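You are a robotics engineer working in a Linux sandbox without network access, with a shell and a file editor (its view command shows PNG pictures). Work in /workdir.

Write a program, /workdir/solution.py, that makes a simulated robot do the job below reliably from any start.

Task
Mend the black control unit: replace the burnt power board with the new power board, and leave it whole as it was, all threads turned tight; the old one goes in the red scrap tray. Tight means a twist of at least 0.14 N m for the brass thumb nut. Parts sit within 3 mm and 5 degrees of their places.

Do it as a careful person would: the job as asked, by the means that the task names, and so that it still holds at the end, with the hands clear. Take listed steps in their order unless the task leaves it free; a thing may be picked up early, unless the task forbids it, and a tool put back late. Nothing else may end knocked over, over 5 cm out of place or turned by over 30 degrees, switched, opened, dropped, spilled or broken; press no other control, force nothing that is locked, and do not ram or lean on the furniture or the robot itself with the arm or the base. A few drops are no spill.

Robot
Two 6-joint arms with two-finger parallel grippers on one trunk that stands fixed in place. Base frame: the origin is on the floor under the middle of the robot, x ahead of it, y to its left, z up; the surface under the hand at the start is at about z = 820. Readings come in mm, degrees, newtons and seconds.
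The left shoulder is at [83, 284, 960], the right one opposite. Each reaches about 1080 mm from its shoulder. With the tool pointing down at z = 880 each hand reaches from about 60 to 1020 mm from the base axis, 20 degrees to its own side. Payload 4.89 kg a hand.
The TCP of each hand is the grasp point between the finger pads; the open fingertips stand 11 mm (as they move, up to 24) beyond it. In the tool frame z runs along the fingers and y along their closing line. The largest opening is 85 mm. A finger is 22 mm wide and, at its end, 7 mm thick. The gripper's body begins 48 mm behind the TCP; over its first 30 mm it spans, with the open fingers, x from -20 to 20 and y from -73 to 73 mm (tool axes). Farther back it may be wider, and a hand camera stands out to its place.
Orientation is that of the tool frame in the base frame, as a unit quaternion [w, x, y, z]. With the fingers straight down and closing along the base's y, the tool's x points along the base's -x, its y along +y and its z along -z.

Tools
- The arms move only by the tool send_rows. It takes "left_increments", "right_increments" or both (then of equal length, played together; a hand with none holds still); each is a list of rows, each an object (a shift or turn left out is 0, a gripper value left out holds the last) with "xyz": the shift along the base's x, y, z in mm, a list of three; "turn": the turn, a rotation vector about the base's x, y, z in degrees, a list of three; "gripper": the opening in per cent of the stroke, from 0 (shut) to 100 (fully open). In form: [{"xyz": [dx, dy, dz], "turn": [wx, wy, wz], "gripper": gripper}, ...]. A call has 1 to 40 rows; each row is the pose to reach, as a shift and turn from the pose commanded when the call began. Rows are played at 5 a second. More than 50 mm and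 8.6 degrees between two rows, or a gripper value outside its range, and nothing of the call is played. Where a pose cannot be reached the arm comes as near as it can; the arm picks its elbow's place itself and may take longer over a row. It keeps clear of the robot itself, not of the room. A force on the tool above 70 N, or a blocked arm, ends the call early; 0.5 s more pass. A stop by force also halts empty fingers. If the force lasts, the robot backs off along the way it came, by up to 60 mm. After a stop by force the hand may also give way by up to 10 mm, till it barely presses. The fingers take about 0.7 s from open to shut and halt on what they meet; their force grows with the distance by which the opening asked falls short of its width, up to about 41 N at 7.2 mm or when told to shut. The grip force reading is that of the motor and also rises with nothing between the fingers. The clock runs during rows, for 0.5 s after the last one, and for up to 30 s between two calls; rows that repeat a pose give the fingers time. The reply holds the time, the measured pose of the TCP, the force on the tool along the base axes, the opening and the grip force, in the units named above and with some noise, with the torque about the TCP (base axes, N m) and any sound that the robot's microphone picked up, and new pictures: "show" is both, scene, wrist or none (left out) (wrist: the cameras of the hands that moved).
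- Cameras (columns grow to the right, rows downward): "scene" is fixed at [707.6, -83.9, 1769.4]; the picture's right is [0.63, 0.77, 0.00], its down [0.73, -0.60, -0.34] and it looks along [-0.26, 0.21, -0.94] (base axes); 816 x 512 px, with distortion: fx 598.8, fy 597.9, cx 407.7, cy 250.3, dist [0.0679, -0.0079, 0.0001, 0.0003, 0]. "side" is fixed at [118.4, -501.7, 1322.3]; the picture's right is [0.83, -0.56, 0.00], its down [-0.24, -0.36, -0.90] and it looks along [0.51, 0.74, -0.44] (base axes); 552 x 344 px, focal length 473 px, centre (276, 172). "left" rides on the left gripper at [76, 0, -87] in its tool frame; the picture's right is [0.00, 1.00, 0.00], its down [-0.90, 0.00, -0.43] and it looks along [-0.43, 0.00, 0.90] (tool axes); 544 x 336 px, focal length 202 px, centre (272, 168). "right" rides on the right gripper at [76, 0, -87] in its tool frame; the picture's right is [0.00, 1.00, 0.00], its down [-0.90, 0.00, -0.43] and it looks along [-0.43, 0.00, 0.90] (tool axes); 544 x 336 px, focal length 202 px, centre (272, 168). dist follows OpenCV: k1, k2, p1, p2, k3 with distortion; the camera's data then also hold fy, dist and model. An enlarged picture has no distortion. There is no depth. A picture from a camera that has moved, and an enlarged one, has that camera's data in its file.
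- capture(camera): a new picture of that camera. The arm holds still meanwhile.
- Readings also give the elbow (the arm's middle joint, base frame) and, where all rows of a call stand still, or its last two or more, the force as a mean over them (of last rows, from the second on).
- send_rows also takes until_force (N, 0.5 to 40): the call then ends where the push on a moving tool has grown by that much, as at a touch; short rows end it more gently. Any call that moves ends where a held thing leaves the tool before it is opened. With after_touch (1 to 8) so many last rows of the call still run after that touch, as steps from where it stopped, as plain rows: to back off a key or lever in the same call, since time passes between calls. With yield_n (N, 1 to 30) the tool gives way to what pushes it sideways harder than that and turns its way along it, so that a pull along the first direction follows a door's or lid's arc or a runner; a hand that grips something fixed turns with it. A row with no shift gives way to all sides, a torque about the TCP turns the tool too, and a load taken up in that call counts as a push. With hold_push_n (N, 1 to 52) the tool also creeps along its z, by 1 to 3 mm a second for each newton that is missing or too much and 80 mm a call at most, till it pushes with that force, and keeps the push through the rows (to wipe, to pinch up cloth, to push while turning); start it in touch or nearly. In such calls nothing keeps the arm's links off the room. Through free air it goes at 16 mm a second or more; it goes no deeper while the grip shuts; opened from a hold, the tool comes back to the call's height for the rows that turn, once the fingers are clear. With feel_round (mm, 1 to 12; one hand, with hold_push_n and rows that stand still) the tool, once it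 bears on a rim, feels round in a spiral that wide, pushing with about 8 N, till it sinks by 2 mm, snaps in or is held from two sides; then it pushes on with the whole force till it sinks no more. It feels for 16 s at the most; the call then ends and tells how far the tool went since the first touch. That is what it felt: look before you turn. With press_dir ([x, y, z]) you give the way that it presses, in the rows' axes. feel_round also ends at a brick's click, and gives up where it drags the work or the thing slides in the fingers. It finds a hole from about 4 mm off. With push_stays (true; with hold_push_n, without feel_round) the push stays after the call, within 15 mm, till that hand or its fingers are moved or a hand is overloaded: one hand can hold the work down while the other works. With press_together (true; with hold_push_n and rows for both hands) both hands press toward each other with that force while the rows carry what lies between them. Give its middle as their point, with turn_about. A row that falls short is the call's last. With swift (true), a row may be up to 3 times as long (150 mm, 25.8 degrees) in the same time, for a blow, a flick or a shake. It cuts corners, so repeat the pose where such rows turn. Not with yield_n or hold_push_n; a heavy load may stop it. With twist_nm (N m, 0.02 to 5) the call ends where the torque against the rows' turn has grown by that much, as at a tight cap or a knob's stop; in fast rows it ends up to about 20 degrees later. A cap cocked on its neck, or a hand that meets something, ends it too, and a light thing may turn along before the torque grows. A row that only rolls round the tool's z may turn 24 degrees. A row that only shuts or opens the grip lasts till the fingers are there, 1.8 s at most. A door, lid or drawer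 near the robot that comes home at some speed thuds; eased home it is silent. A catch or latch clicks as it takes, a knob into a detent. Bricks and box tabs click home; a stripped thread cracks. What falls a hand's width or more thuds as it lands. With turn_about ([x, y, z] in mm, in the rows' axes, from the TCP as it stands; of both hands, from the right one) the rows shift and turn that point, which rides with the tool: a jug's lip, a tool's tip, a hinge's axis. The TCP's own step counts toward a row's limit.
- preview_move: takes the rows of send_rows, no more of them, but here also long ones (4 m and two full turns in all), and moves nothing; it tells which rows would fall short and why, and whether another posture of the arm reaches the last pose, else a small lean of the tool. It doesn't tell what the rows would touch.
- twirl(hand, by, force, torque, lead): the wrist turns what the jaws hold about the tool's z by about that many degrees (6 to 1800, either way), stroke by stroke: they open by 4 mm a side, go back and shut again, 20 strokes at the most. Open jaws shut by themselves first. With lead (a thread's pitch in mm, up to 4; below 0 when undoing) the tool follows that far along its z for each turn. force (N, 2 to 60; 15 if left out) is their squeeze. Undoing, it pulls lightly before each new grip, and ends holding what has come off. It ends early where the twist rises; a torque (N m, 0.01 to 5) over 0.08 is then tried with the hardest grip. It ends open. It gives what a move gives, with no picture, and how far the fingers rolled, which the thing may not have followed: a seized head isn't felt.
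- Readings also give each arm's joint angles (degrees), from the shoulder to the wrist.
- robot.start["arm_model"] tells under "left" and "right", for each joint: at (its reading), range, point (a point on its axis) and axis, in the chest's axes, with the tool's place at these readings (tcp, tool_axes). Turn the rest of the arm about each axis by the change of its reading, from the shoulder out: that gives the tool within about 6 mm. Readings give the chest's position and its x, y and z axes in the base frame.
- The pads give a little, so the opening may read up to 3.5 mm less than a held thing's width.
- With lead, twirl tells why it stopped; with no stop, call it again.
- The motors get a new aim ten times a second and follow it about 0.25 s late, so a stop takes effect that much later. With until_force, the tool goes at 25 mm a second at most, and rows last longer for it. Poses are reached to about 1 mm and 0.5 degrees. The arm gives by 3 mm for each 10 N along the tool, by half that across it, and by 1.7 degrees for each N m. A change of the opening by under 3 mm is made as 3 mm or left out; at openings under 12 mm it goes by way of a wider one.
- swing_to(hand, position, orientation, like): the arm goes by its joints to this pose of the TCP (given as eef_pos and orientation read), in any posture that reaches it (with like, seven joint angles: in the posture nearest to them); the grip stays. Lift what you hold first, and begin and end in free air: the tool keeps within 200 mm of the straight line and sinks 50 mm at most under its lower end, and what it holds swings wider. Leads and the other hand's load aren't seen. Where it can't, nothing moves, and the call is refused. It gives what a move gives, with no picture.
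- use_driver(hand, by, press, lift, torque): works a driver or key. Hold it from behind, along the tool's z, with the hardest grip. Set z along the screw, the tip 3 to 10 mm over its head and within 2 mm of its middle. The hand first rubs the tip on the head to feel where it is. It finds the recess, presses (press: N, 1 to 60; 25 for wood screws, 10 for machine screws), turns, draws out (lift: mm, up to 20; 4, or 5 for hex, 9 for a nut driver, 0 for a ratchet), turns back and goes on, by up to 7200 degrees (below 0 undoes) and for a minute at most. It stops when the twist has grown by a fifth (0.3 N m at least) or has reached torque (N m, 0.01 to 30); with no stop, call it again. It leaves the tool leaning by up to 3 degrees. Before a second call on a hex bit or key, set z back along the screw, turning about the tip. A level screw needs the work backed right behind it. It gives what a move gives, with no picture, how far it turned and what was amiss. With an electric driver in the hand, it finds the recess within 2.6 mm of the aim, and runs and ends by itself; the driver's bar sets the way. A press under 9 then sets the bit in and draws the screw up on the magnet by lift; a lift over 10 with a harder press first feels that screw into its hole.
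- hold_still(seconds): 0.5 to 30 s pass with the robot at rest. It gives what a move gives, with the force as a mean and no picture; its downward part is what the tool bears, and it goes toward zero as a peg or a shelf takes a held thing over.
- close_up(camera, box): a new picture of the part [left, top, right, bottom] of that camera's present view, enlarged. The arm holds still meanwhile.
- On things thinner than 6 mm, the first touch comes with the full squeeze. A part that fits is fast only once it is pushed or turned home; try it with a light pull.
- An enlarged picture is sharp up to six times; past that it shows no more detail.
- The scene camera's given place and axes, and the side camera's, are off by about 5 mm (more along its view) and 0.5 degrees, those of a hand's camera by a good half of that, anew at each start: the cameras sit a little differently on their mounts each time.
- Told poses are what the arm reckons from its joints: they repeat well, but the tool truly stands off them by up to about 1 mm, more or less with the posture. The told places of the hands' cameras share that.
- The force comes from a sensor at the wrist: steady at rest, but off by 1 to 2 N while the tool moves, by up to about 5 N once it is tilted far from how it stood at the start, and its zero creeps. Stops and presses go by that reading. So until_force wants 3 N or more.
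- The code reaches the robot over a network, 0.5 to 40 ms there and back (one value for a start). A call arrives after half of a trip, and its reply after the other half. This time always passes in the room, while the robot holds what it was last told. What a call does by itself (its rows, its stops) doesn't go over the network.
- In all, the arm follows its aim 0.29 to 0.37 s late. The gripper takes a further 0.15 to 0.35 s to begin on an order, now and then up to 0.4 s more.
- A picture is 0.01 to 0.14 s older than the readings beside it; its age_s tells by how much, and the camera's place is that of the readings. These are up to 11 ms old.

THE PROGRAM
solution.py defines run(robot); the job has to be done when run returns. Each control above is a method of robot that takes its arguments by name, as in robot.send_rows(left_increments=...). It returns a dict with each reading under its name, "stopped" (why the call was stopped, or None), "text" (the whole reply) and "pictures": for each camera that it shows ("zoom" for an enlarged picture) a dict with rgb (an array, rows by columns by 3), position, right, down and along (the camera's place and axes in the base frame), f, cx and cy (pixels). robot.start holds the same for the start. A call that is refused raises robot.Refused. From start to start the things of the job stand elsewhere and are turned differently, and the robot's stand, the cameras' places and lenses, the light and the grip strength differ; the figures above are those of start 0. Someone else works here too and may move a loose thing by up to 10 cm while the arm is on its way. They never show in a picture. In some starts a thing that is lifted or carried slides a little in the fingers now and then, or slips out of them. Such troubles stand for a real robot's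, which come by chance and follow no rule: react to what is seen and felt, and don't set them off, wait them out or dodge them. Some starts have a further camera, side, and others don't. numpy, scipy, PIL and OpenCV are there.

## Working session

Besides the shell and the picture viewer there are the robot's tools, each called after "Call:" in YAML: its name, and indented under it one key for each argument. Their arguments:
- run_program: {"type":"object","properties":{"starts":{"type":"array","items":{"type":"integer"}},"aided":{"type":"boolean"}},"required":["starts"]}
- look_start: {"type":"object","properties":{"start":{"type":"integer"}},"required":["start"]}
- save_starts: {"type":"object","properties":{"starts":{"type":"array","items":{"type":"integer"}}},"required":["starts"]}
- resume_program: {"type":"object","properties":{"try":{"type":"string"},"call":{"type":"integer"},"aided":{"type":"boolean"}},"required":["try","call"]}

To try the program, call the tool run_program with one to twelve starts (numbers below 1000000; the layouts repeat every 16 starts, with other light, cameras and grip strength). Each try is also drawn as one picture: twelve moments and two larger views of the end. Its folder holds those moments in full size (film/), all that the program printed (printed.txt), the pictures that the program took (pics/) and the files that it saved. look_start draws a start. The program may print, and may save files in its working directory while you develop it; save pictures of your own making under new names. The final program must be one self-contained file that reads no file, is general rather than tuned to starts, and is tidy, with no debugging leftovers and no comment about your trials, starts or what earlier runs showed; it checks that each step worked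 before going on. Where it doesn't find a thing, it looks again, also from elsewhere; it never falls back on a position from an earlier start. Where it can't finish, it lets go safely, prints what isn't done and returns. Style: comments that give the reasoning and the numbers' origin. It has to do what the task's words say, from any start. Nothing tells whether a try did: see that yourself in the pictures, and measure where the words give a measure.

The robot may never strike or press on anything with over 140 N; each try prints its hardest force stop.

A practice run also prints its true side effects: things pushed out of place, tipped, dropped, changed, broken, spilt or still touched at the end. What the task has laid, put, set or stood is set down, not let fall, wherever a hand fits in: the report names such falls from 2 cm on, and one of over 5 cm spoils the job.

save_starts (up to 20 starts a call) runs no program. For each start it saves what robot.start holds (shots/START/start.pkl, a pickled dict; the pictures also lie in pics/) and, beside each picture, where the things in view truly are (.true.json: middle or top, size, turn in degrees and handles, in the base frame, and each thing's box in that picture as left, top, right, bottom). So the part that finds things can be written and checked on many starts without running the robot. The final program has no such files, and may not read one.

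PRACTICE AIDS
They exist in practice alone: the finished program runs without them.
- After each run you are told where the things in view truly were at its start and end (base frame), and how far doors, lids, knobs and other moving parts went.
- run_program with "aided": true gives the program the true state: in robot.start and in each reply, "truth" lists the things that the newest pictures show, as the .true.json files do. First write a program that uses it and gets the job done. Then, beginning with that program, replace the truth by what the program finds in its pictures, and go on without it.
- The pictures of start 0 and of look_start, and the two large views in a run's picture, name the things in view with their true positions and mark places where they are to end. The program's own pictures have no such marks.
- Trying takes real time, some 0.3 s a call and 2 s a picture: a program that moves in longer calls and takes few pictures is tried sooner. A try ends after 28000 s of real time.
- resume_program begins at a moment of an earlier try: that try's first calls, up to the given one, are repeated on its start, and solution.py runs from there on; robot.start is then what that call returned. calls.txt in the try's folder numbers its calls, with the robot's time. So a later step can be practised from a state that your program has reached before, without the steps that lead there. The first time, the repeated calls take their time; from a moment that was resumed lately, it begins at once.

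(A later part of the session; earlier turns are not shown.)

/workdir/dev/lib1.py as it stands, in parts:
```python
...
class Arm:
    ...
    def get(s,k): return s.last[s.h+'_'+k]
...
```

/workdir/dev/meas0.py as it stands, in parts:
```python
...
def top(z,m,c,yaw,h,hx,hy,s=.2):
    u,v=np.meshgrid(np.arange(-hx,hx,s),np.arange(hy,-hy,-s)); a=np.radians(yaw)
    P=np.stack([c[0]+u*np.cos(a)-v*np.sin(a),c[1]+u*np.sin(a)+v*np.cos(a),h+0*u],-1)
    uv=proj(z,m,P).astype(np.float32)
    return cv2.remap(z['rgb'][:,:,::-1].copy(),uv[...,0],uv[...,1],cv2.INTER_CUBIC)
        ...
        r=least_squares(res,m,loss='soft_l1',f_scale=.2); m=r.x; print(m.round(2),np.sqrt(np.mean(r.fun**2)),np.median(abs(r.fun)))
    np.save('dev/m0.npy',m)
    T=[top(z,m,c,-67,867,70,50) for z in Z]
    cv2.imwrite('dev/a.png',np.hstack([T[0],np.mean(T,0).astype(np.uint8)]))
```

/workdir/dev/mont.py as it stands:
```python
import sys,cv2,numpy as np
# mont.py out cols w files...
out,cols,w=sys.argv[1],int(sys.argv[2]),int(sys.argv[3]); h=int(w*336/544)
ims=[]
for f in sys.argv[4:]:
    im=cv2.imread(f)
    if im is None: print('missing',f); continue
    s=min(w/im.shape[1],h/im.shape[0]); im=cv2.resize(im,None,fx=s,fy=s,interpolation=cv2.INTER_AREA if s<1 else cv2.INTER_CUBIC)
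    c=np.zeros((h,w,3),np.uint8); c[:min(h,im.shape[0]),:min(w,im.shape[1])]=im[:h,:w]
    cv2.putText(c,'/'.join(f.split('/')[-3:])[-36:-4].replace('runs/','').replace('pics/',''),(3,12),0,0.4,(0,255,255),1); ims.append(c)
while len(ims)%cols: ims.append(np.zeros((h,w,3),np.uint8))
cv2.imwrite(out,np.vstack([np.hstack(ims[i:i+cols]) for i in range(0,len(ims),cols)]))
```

View /workdir/dev/m0.png

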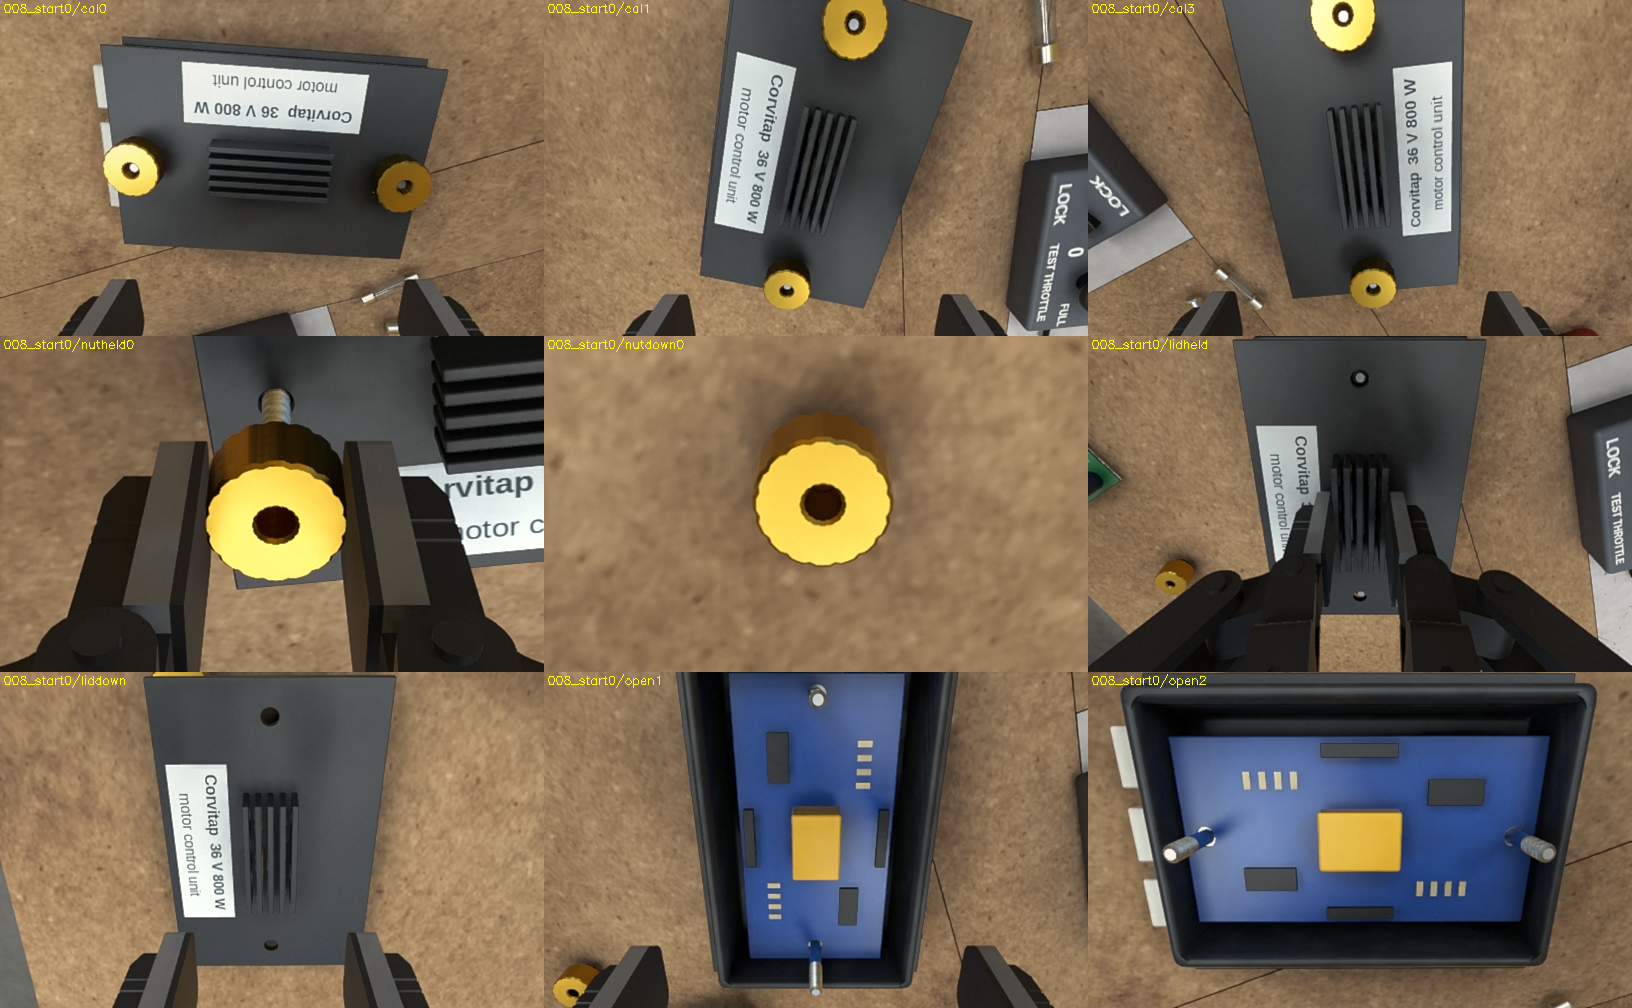

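View /workdir/dev/m1.png

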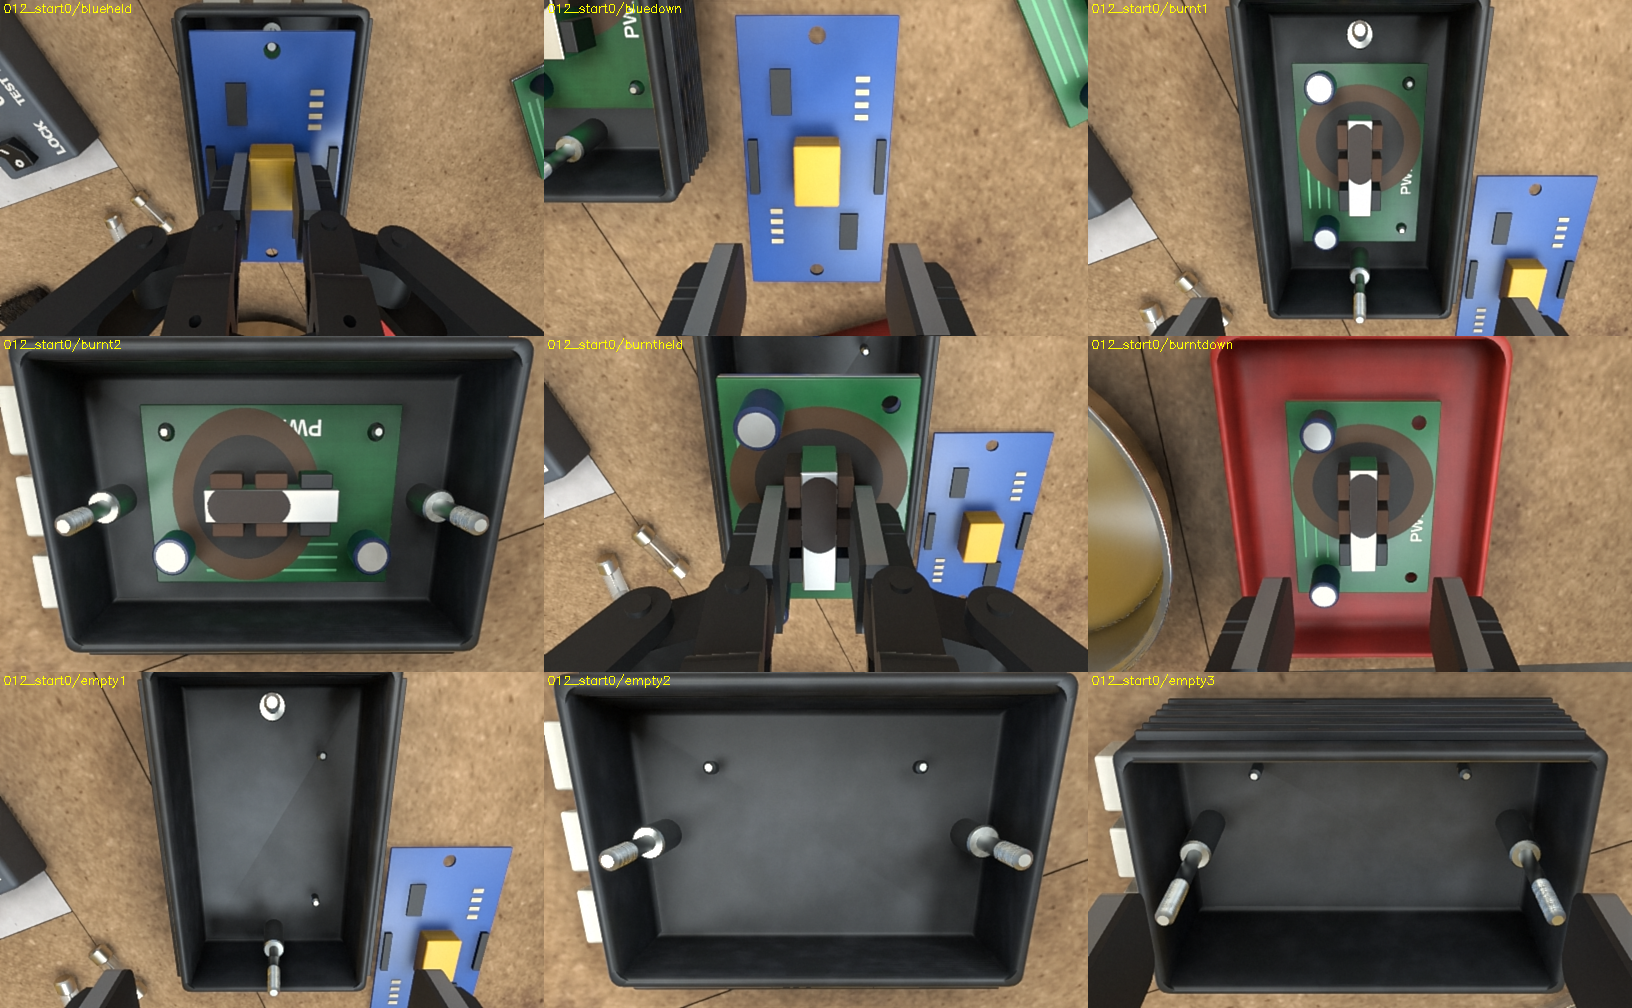

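View /workdir/dev/m2.png

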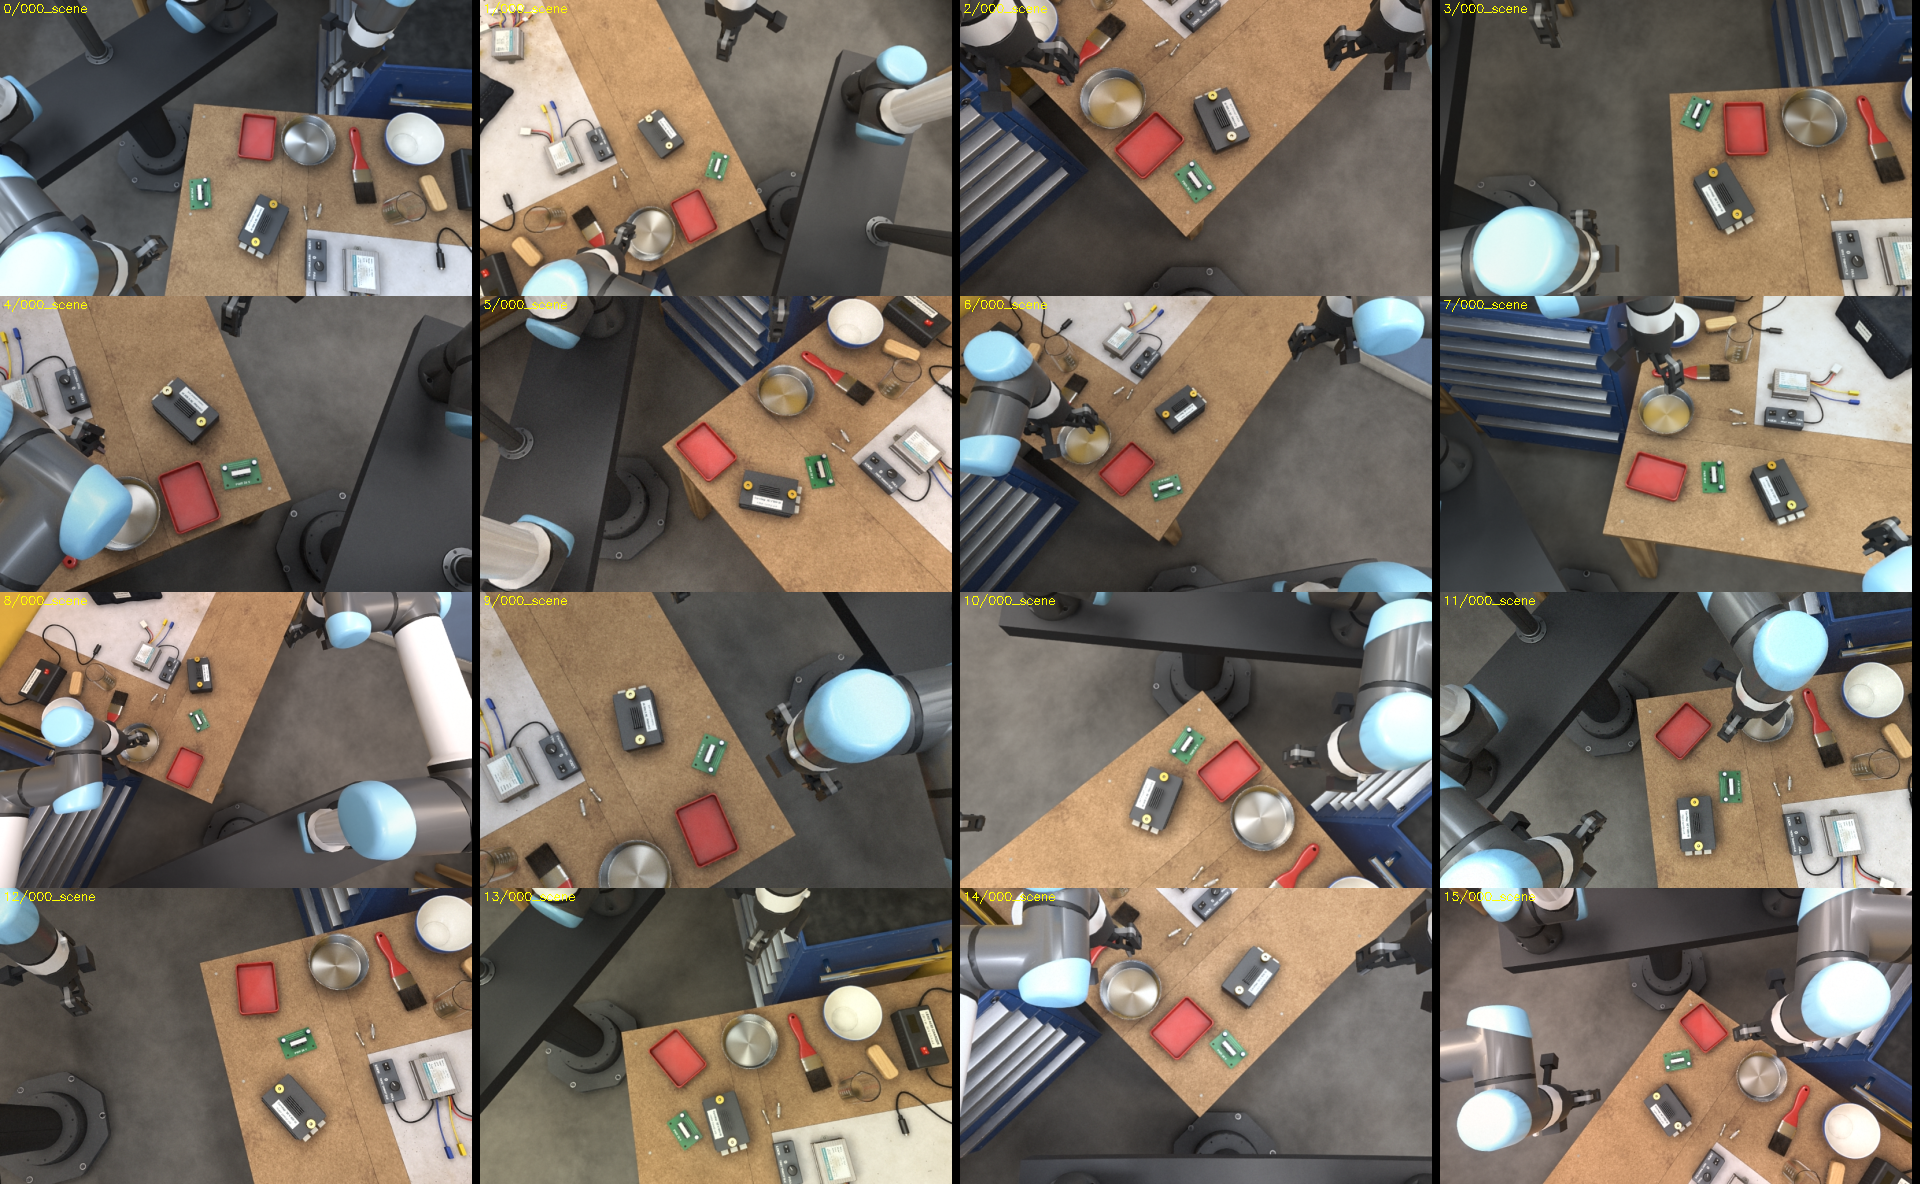

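```bash
cd /workdir; cat > dev/meas1.py <<'EOF'
import sys; sys.path.insert(0,'dev')
from meas0 import *
m=np.load('dev/m0.npy')
def grid(im,hx,hy,s):
    im=im.copy()
    for x in range(-int(hx)//10*10,int(hx)+1,10):
        u=int(round((x+hx)/s)); cv2.line(im,(u,0),(u,12),(0,255,255),1); cv2.putText(im,str(x),(u+2,22),0,.35,(0,255,255),1)
        for y in range(-int(hy)//10*10,int(hy)+1,10):
            v=int(round((hy-y)/s)); cv2.circle(im,(u,v),1,(0,0,255),-1)
            if x==0: cv2.putText(im,str(y),(2,v),0,.35,(0,255,255),1)
    return im
def L(n): return pickle.load(open('runs/'+n+'.pkl','rb'))
s=.2
out=[grid(top(L(n),m,c,y,h,85,52,s),85,52,s) for n,c,y,h in [
 ('008_start0/cal0',(668,43),-66.5,867),('008_start0/open2',(668,43),-66.5,849.5),
 ('012_start0/burnt2',(668,43),-66.5,828.5),('012_start0/empty2',(668,43),-66.5,864.5),
 ('012_start0/bluedown',(560,70),-66.5,822.5),('012_start0/burntdown',(469,194),-47,828.5)]]
cv2.imwrite('dev/a.png',np.vstack([np.hstack(out[i:i+2]) for i in (0,2,4)]))
EOF
python dev/meas1.py; ls runs/002_start0; python - <<'EOF'
import json
for s in range(16):
    d={}
    for cam in ('scene','side','left','right'):
        try: t=json.load(open(f'/workdir/shots/{s}/pics/000_{cam}.true.json'))
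        except Exception as e: continue
        t=t['things'] if isinstance(t,dict) and 'things' in t else t
        for x in t:
            if any(k in x['name'] for k in ('tray','board','control unit')): d[x['name']]=(x.get('centre') or x.get('top'),x.get('yaw'))
    print(s,d)
print(json.dumps(t)[:1500])
EOF
```

```text
calls.txt
film
film.png
pics
printed.txt
solution.py
z_board.pkl
z_board.png
z_board2.pkl
z_board2.png
z_nut.pkl
z_nut.png
z_scene.pkl
z_scene.png
z_side.pkl
z_side.png
z_side2.pkl
z_side2.png
z_unit.pkl
z_unit.png
z_unit2.pkl
z_unit2.png
0 {'control unit case': ([671.0, 37.0, 850.0], -67.0), 'new power board': ([493.0, -34.0, 831.0], -34.0), 'control unit lid': ([668.0, 43.0, 870.0], -67.0), 'red scrap tray': ([469.0, 194.0, 831.0], -47.0)}
1 {'control unit case': ([650.0, -72.0, 850.0], -35.0), 'new power board': ([447.0, -32.0, 831.0], 91.0), 'control unit lid': ([645.0, -69.0, 870.0], -35.0), 'red scrap tray': ([467.0, 134.0, 831.0], -45.0)}
2 {'control unit case': ([562.0, -63.0, 850.0], 23.0), 'new power board': ([420.0, -5.0, 831.0], -144.0), 'control unit lid': ([556.0, -65.0, 870.0], 23.0), 'red scrap tray': ([502.0, 99.0, 831.0], -45.0)}
3 {'control unit case': ([833.0, -84.0, 850.0], -65.0), 'new power board': ([786.0, 139.0, 831.0], -116.0), 'control unit lid': ([830.0, -78.0, 870.0], -65.0)}
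4 {'control unit case': ([595.0, -73.0, 850.0], -20.0), 'new power board': ([421.0, 6.0, 831.0], -145.0), 'control unit lid': ([589.0, -71.0, 870.0], -20.0), 'red scrap tray': ([502.0, 99.0, 831.0], -45.0)}
5 {'control unit case': ([579.0, -96.0, 850.0], -7.0), 'new power board': ([703.0, -21.0, 831.0], -77.0), 'control unit lid': ([572.0, -95.0, 870.0], -7.0), 'red scrap tray': ([413.0, 5.0, 831.0], -45.0)}
6 {'control unit case': ([667.0, -107.0, 850.0], -60.0), 'new power board': ([437.0, -26.0, 831.0], 98.0), 'control unit lid': ([663.0, -102.0, 870.0], -60.0), 'red scrap tray': ([509.0, 76.0, 831.0], -52.0)}
7 {'control unit case': ([694.0, -164.0, 850.0], -108.0), 'new power board': ([598.0, -33.0, 831.0], -126.0), 'control unit lid': ([696.0, -158.0, 870.0], -108.0), 'red scrap tray': ([482.0, 52.0, 831.0], -54.0)}
8 {'control unit case': ([787.0, -122.0, 850.0], -15.0), 'new power board': ([616.0, -53.0, 831.0], 6.0), 'control unit lid': ([781.0, -120.0, 870.0], -15.0), 'red scrap tray': ([459.0, 58.0, 831.0], -45.0)}
9 {'control unit case': ([747.0, -153.0, 850.0], -106.0), 'new power board': ([646.0, -1.0, 831.0], 38.0), 'control unit lid': ([749.0, -147.0, 870.0], -106.0), 'red scrap tray': ([735.0, 141.0, 831.0], -96.0)}
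10 {'control unit case': ([594.0, -71.0, 850.0], -16.0), 'new power board': ([446.0, -11.0, 831.0], 151.0), 'control unit lid': ([587.0, -70.0, 870.0], -16.0), 'red scrap tray': ([502.0, 99.0, 831.0], -45.0)}
11 {'control unit case': ([635.0, -159.0, 850.0], -48.0), 'new power board': ([650.0, -23.0, 831.0], 128.0), 'control unit lid': ([630.0, -154.0, 870.0], -48.0), 'red scrap tray': ([459.0, 21.0, 831.0], 85.0)}
12 {'control unit case': ([905.0, -175.0, 850.0], -63.0), 'new power board': ([960.0, -21.0, 831.0], 6.0), 'control unit lid': ([902.0, -169.0, 870.0], -63.0), 'red scrap tray': ([897.0, 141.0, 831.0], 81.0)}
13 {'control unit case': ([745.0, 46.0, 850.0], -39.0), 'new power board': ([666.0, -29.0, 831.0], -20.0), 'control unit lid': ([740.0, 50.0, 870.0], -39.0), 'red scrap tray': ([542.0, 112.0, 831.0], -15.0)}
14 {'control unit case': ([611.0, -10.0, 850.0], -38.0), 'new power board': ([430.0, 48.0, 831.0], -139.0), 'control unit lid': ([606.0, -6.0, 870.0], -38.0), 'red scrap tray': ([481.0, 165.0, 831.0], -45.0)}
15 {'control unit case': ([704.0, -73.0, 850.0], 28.0), 'new power board': ([558.0, -24.0, 831.0], -88.0), 'control unit lid': ([699.0, -76.0, 870.0], 28.0), 'red scrap tray': ([467.0, 73.0, 831.0], -150.0)}
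[{"name": "control unit case", "centre": [704.0, -73.0, 850.0], "size": [143.0, 84.0, 60.0], "yaw": 28.0, "tilt": 0, "foot_top_z": [820.0, 880.0], "box": [344, 127, 402, 210]}, {"name": "new power board", "centre": [558.0, -24.0, 831.0], "size": [84.0, 58.0, 22.0], "yaw": -88.0, "tilt": 0, "foot_top_z": [820.0, 842.0], "box": [397, 66, 462, 107]}, {"name": "control unit lid", "centre": [699.0, -76.0, 870.0], "size": [130.0, 84.0, 19.0], "yaw": 28.0, "tilt": 0, "foot_top_z": [861.0, 880.0], "box": [352, 133, 422, 214]}, {"name": "brass thumb nut", "centre": [653.0, -101.0, 875.0], "size": [20.0, 21.0, 17.0], "yaw": 28.0, "tilt": 0, "foot_top_z": [867.0, 884.0], "box": [376, 148, 393, 163]}, {"name": "brass thumb nut", "centre": [745.0, -51.0, 875.0], "size": [20.0, 21.0, 17.0], "yaw": 28.0, "tilt": 0, "foot_top_z": [867.0, 884.0], "box": [392, 197, 408, 211]}, {"name": "ctl scrap", "top": [467.0, 73.0, 824.0], "size": [129.0, 94.0], "yaw": -150.0}, {"name": "steel parts dish", "centre": [643.0, 219.0, 841.0], "size": [150.0, 146.0, 42.0], "yaw": -45.0, "tilt": 0, "foot_top_z": [820.0, 862.0], "box": [514, 114, 544, 184]}, {"name": "red scrap tray", "centre": [467.0, 73.0, 831.0], "size": [135.0, 100.0, 22.0], "yaw": -150.0, "tilt": 0, "foot_top_z": [820.0, 842.0], "box": [476, 0, 544, 80]}, {"name": "clear glass fuse", "centre": [787.0, 82.0, 825.0], "size": [38.0, 10.0, 10.0], "yaw": -33.0, "tilt": 0, "foot_top_z": [820.0, 830.0], "box": [435, 197, 454, 213]}, {"name": "smoky
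```

View /workdir/dev/a.png

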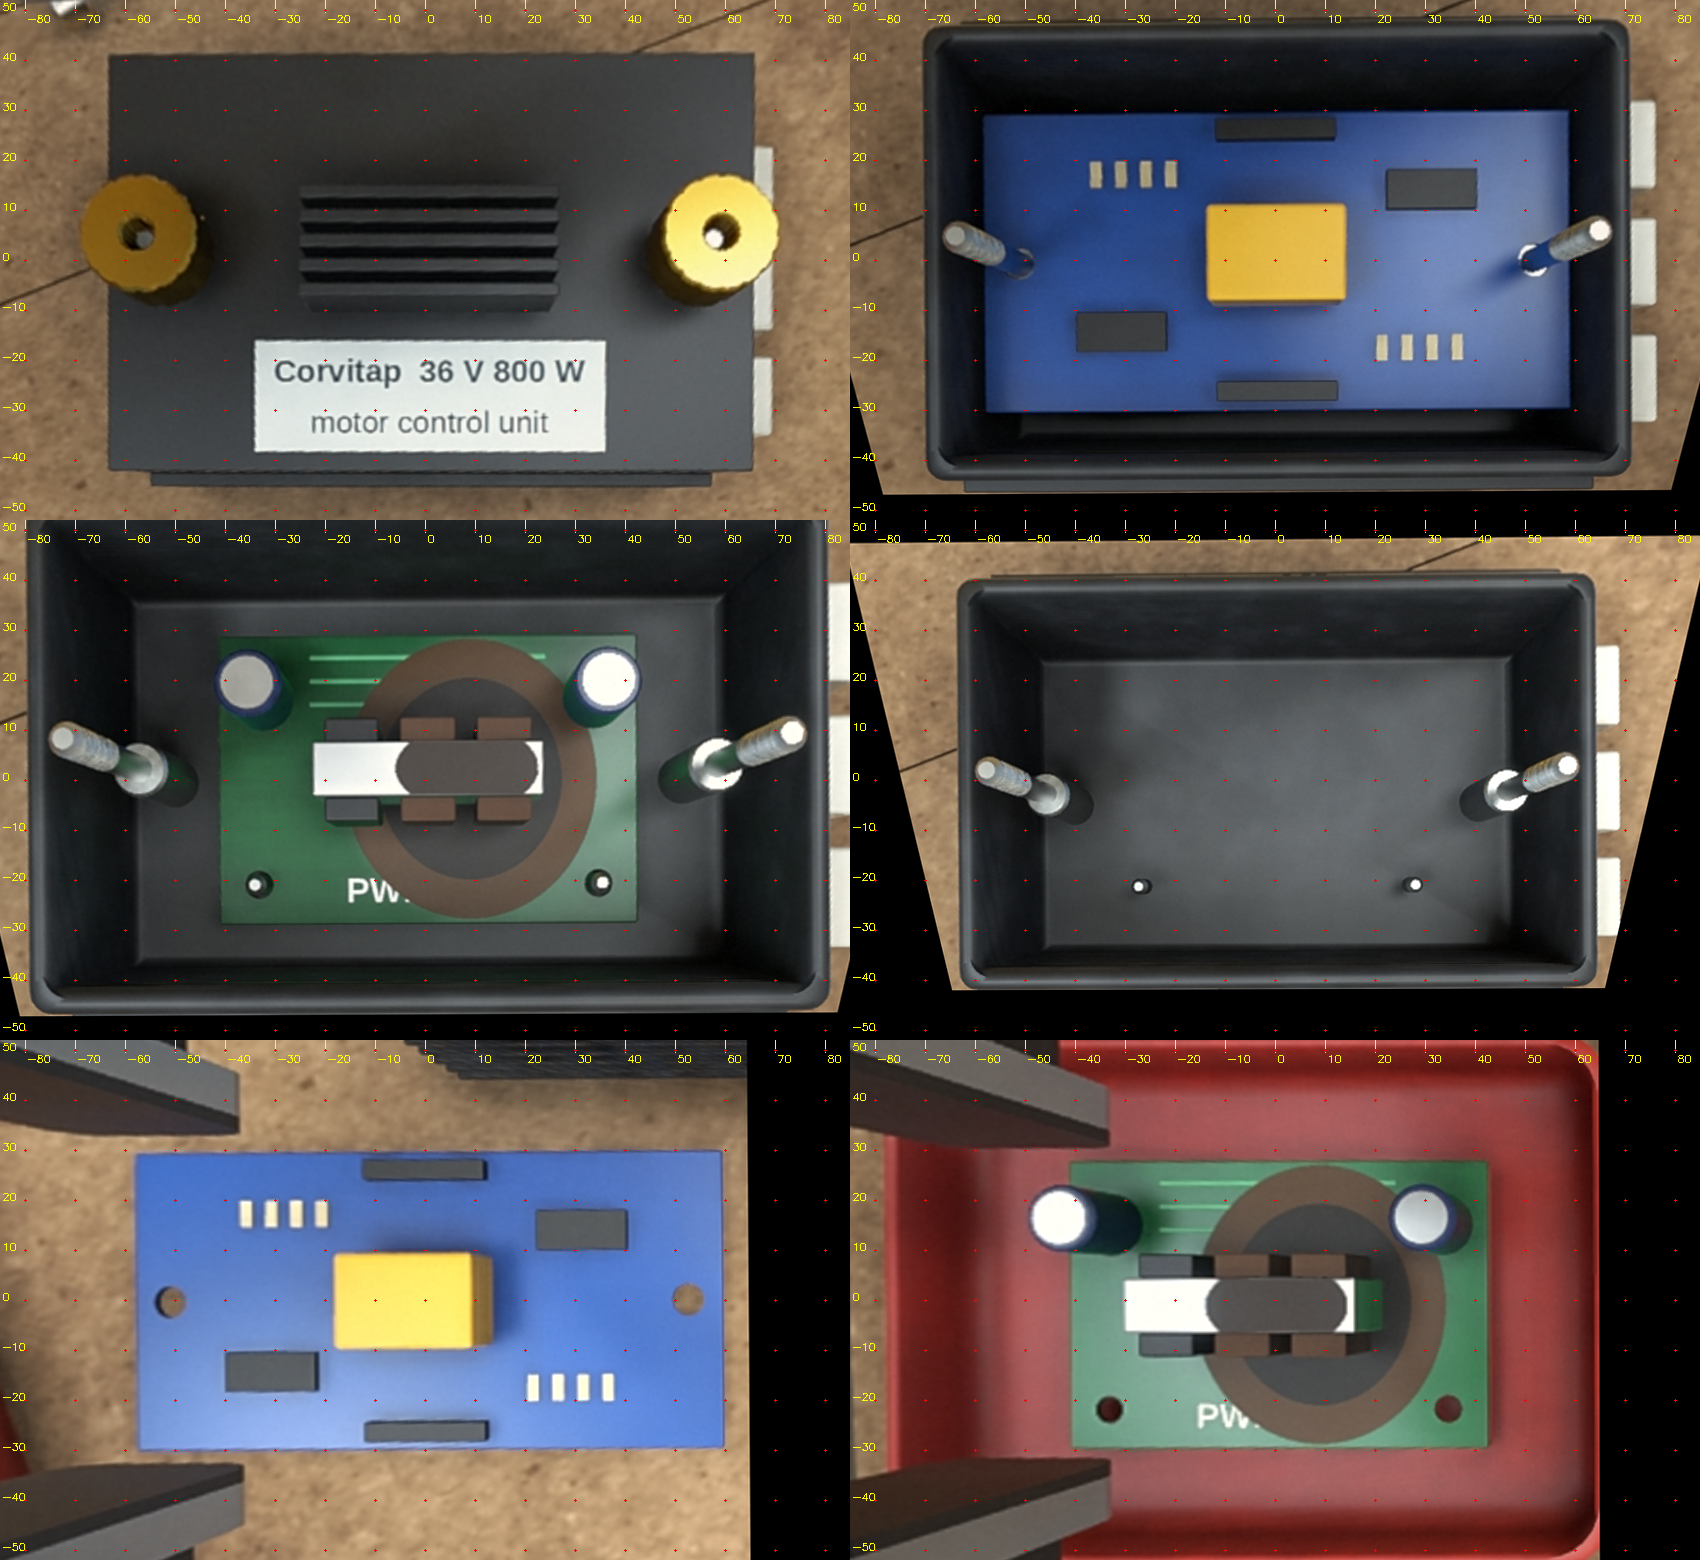

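```bash
cd /workdir; python - <<'EOF'
import pickle
for s in range(16):
    d=pickle.load(open(f'shots/{s}/start.pkl','rb'))
    print(s,{k:(v['rgb'].shape[:2],round(v['f'],1),v.get('dist') is not None and [round(x,3) for x in v['dist'][:2]]) for k,v in d['pictures'].items()}, d['left_eef_pos'],d['right_eef_pos'])
print({k:v for k,v in d['pictures']['right'].items() if k!='rgb'})
print(d['arm_model']); print(d.keys())
z=pickle.load(open('runs/008_start0/cal0.pkl','rb')); print({k:v for k,v in z.items() if k not in('rgb','full')})
z=pickle.load(open('runs/002_start0/z_scene.pkl','rb')); print({k:v for k,v in z.items() if k not in('rgb','full')},z['rgb'].shape)
EOF
python dev/mont.py dev/m0.png 3 544 runs/002_start0/z_{unit,nut,board,board2,side,side2}.png runs/012_start0/z_{blueside,burntside,two}.png runs/008_start0/z_{lidside,openside,openscene}.png
```

```text
0 {'scene': ((512, 816), 598.8, [np.float64(0.068), np.float64(-0.008)]), 'right': ((336, 544), 202.1, False), 'left': ((336, 544), 202.1, False), 'side': ((344, 552), 472.6, False)} [543.4, 367.2, 1084.2] [600.1, -217.1, 1148.0]
1 {'scene': ((512, 816), 528.9, [np.float64(0.068), np.float64(-0.008)]), 'right': ((336, 544), 202.1, False), 'left': ((336, 544), 202.1, False), 'side': ((344, 552), 472.6, False)} [571.6, 246.8, 1086.4] [492.2, -268.1, 1170.1]
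2 {'scene': ((512, 816), 688.3, [np.float64(0.068), np.float64(-0.008)]), 'right': ((336, 544), 202.1, False), 'left': ((336, 544), 202.1, False), 'side': ((344, 552), 472.6, False)} [511.3, 229.3, 1166.7] [568.3, -285.4, 1103.7]
3 {'scene': ((512, 816), 688.3, [np.float64(0.068), np.float64(-0.008)]), 'right': ((336, 544), 202.1, False), 'left': ((336, 544), 202.1, False), 'side': ((344, 552), 472.6, False)} [524.1, 196.5, 1135.6] [587.4, -223.5, 1102.8]
4 {'scene': ((512, 816), 688.3, [np.float64(0.068), np.float64(-0.008)]), 'right': ((336, 544), 202.1, False), 'left': ((336, 544), 202.1, False), 'side': ((344, 552), 472.6, False)} [631.9, 149.7, 1073.7] [514.4, -223.0, 1077.6]
5 {'scene': ((512, 816), 688.3, [np.float64(0.068), np.float64(-0.008)]), 'right': ((336, 544), 202.1, False), 'left': ((336, 544), 202.1, False), 'side': ((344, 552), 472.6, False)} [534.8, 166.7, 1170.7] [581.5, -430.7, 1110.2]
6 {'scene': ((512, 816), 581.5, [np.float64(0.068), np.float64(-0.008)]), 'right': ((336, 544), 202.1, False), 'left': ((336, 544), 202.1, False), 'side': ((344, 552), 472.6, False)} [538.7, 154.1, 1076.8] [604.1, -406.5, 1144.1]
7 {'scene': ((512, 816), 688.3, [np.float64(0.068), np.float64(-0.008)]), 'right': ((336, 544), 202.1, False), 'left': ((336, 544), 202.1, False), 'side': ((344, 552), 472.6, False)} [547.3, 121.5, 1136.3] [611.8, -392.5, 1152.3]
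8 {'scene': ((512, 816), 450.7, [np.float64(0.068), np.float64(-0.008)]), 'right': ((336, 544), 202.1, False), 'left': ((336, 544), 202.1, False), 'side': ((344, 552), 429.8, False)} [537.3, 159.8, 1065.8] [649.7, -447.5, 1103.3]
9 {'scene': ((512, 816), 688.3, [np.float64(0.068), np.float64(-0.008)]), 'right': ((336, 544), 202.1, False), 'left': ((336, 544), 202.1, False), 'side': ((344, 552), 472.6, False)} [551.3, 101.5, 1120.7] [569.5, -285.9, 1080.6]
10 {'scene': ((512, 816), 688.3, [np.float64(0.068), np.float64(-0.008)]), 'right': ((336, 544), 202.1, False), 'left': ((336, 544), 202.1, False), 'side': ((344, 552), 472.6, False)} [509.6, 233.3, 1131.2] [662.9, -398.5, 1089.5]
11 {'scene': ((512, 816), 585.4, [np.float64(0.068), np.float64(-0.008)]), 'right': ((336, 544), 202.1, False), 'left': ((336, 544), 202.1, False), 'side': ((344, 552), 472.6, False)} [555.9, 70.7, 1110.7] [472.5, -301.3, 1139.1]
12 {'scene': ((512, 816), 688.3, [np.float64(0.068), np.float64(-0.008)]), 'right': ((336, 544), 202.1, False), 'left': ((336, 544), 202.1, False), 'side': ((344, 552), 462.4, False)} [538.2, 155.5, 1066.9] [658.9, -408.4, 1088.1]
13 {'scene': ((512, 816), 604.4, [np.float64(0.068), np.float64(-0.008)]), 'right': ((336, 544), 202.1, False), 'left': ((336, 544), 202.1, False), 'side': ((344, 552), 472.6, False)} [611.0, 370.5, 1145.6] [640.8, -248.7, 1070.2]
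14 {'scene': ((512, 816), 648.1, [np.float64(0.068), np.float64(-0.008)]), 'right': ((336, 544), 202.1, False), 'left': ((336, 544), 202.1, False), 'side': ((344, 552), 472.6, False)} [590.7, 301.3, 1078.0] [527.9, -186.1, 1164.2]
15 {'scene': ((512, 816), 507.0, [np.float64(0.068), np.float64(-0.008)]), 'right': ((336, 544), 202.1, False), 'left': ((336, 544), 202.1, False), 'side': ((344, 552), 472.6, False)} [536.9, 159.9, 1167.8] [612.6, -272.7, 1080.0]
{'position': array([ 536.8, -272.8, 1167.1]), 'right': array([4.e-04, 1.e+00, 7.e-04]), 'down': array([ 9.032e-01, -7.000e-04,  4.292e-01]), 'along': array([ 4.292e-01,  5.000e-04, -9.032e-01]), 'f': 202.1, 'cx': 272.0, 'cy': 168.0, 'age_s': 0.04}
{'left': {'at': [14.31, 4.76, 0.0, 81.37, 86.18, 90.0, 14.26], 'range': [[-170.0, 170.0], [-95.0, 112.0], [0.0, 0.0], [2.0, 164.0], [-66.0, 273.0], [-170.0, 170.0], [-175.0, 175.0]], 'point': [[60.0, 420.0, 0.0], [25.9, 286.3, 0.0], [25.9, 286.3, 0.0], [92.5, 404.5, 423.5], [471.4, 307.8, 450.0], [440.0, 184.7, 450.0], [537.0, 160.0, 350.1]], 'axis': [[0.0, 0.0, -1.0], [0.2472, 0.969, 0.0], [0.0, 0.0, 0.0], [0.2472, 0.969, 0.0], [-0.2472, -0.969, 0.0], [0.969, -0.2472, 0.0009], [-0.0008, 0.0003, 1.0]], 'slides': [False, False, False, False, False, False, False], 'tcp': [537.1, 159.9, 208.0], 'tool_axes': [[-1.0, 0.0009, -0.0008], [0.0009, 1.0, -0.0003], [0.0008, -0.0003, -1.0]]}, 'right': {'at': [1.37, 9.22, 0.0, 89.17, 98.38, 89.99, 1.37], 'range': [[-170.0, 170.0], [-95.0, 112.0], [0.0, 0.0], [2.0, 164.0], [-66.0, 273.0], [-170.0, 170.0], [-175.0, 175.0]], 'point': [[60.0, -420.0, 0.0], [56.7, -282.0, 0.0], [56.7, -282.0, 0.0], [127.9, -411.4, 419.5], [515.6, -402.1, 362.3], [512.6, -275.1, 362.3], [612.5, -272.7, 262.3]], 'axis': [[0.0, 0.0, 1.0], [-0.0239, 0.9997, 0.0],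 [0.0, 0.0, 0.0], [-0.0239, 0.9997, 0.0], [0.0239, -0.9997, 0.0], [-0.9997, -0.0239, 0.0003], [-0.0003, 0.0001, -1.0]], 'slides': [False, False, False, False, False, False, False], 'tcp': [612.5, -272.7, 120.2], 'tool_axes': [[-1.0, -0.0001, 0.0003], [-0.0001, 1.0, 0.0001], [-0.0003, 0.0001, -1.0]]}}
dict_keys(['stopped', 'text', 'time_s', 'left_eef_pos', 'left_orientation', 'left_force', 'left_moment', 'left_gripper_width', 'left_finger_force', 'left_joint angles', 'left_elbow', 'right_eef_pos', 'right_orientation', 'right_force', 'right_moment', 'right_gripper_width', 'right_finger_force', 'right_joint angles', 'right_elbow', 'chest position', 'chest axes', 'pictures', 'arm_model'])
{'position': array([ 626.4,   20.9, 1016.7]), 'right': array([-0.4571,  0.8894,  0.0009]), 'down': array([0.802 , 0.4117, 0.4327]), 'along': array([ 0.3845,  0.1985, -0.9015]), 'f': 367.0, 'cx': 271.1, 'cy': 219.8, 'age_s': 0.043, 'tcp': [694.4, 56.8, 929.7], 'q': [0.001, -0.235, 0.972, 0.001]}
{'position': array([ 707.6,  -83.9, 1769.4]), 'right': array([0.6339, 0.7734, 0.    ]), 'down': array([ 0.7282, -0.5968, -0.3369]), 'along': array([-0.2605,  0.2135, -0.9416]), 'f': 2263.8, 'cx': 224.3, 'cy': -247.8, 'age_s': 0.019} (510, 816, 3)
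```

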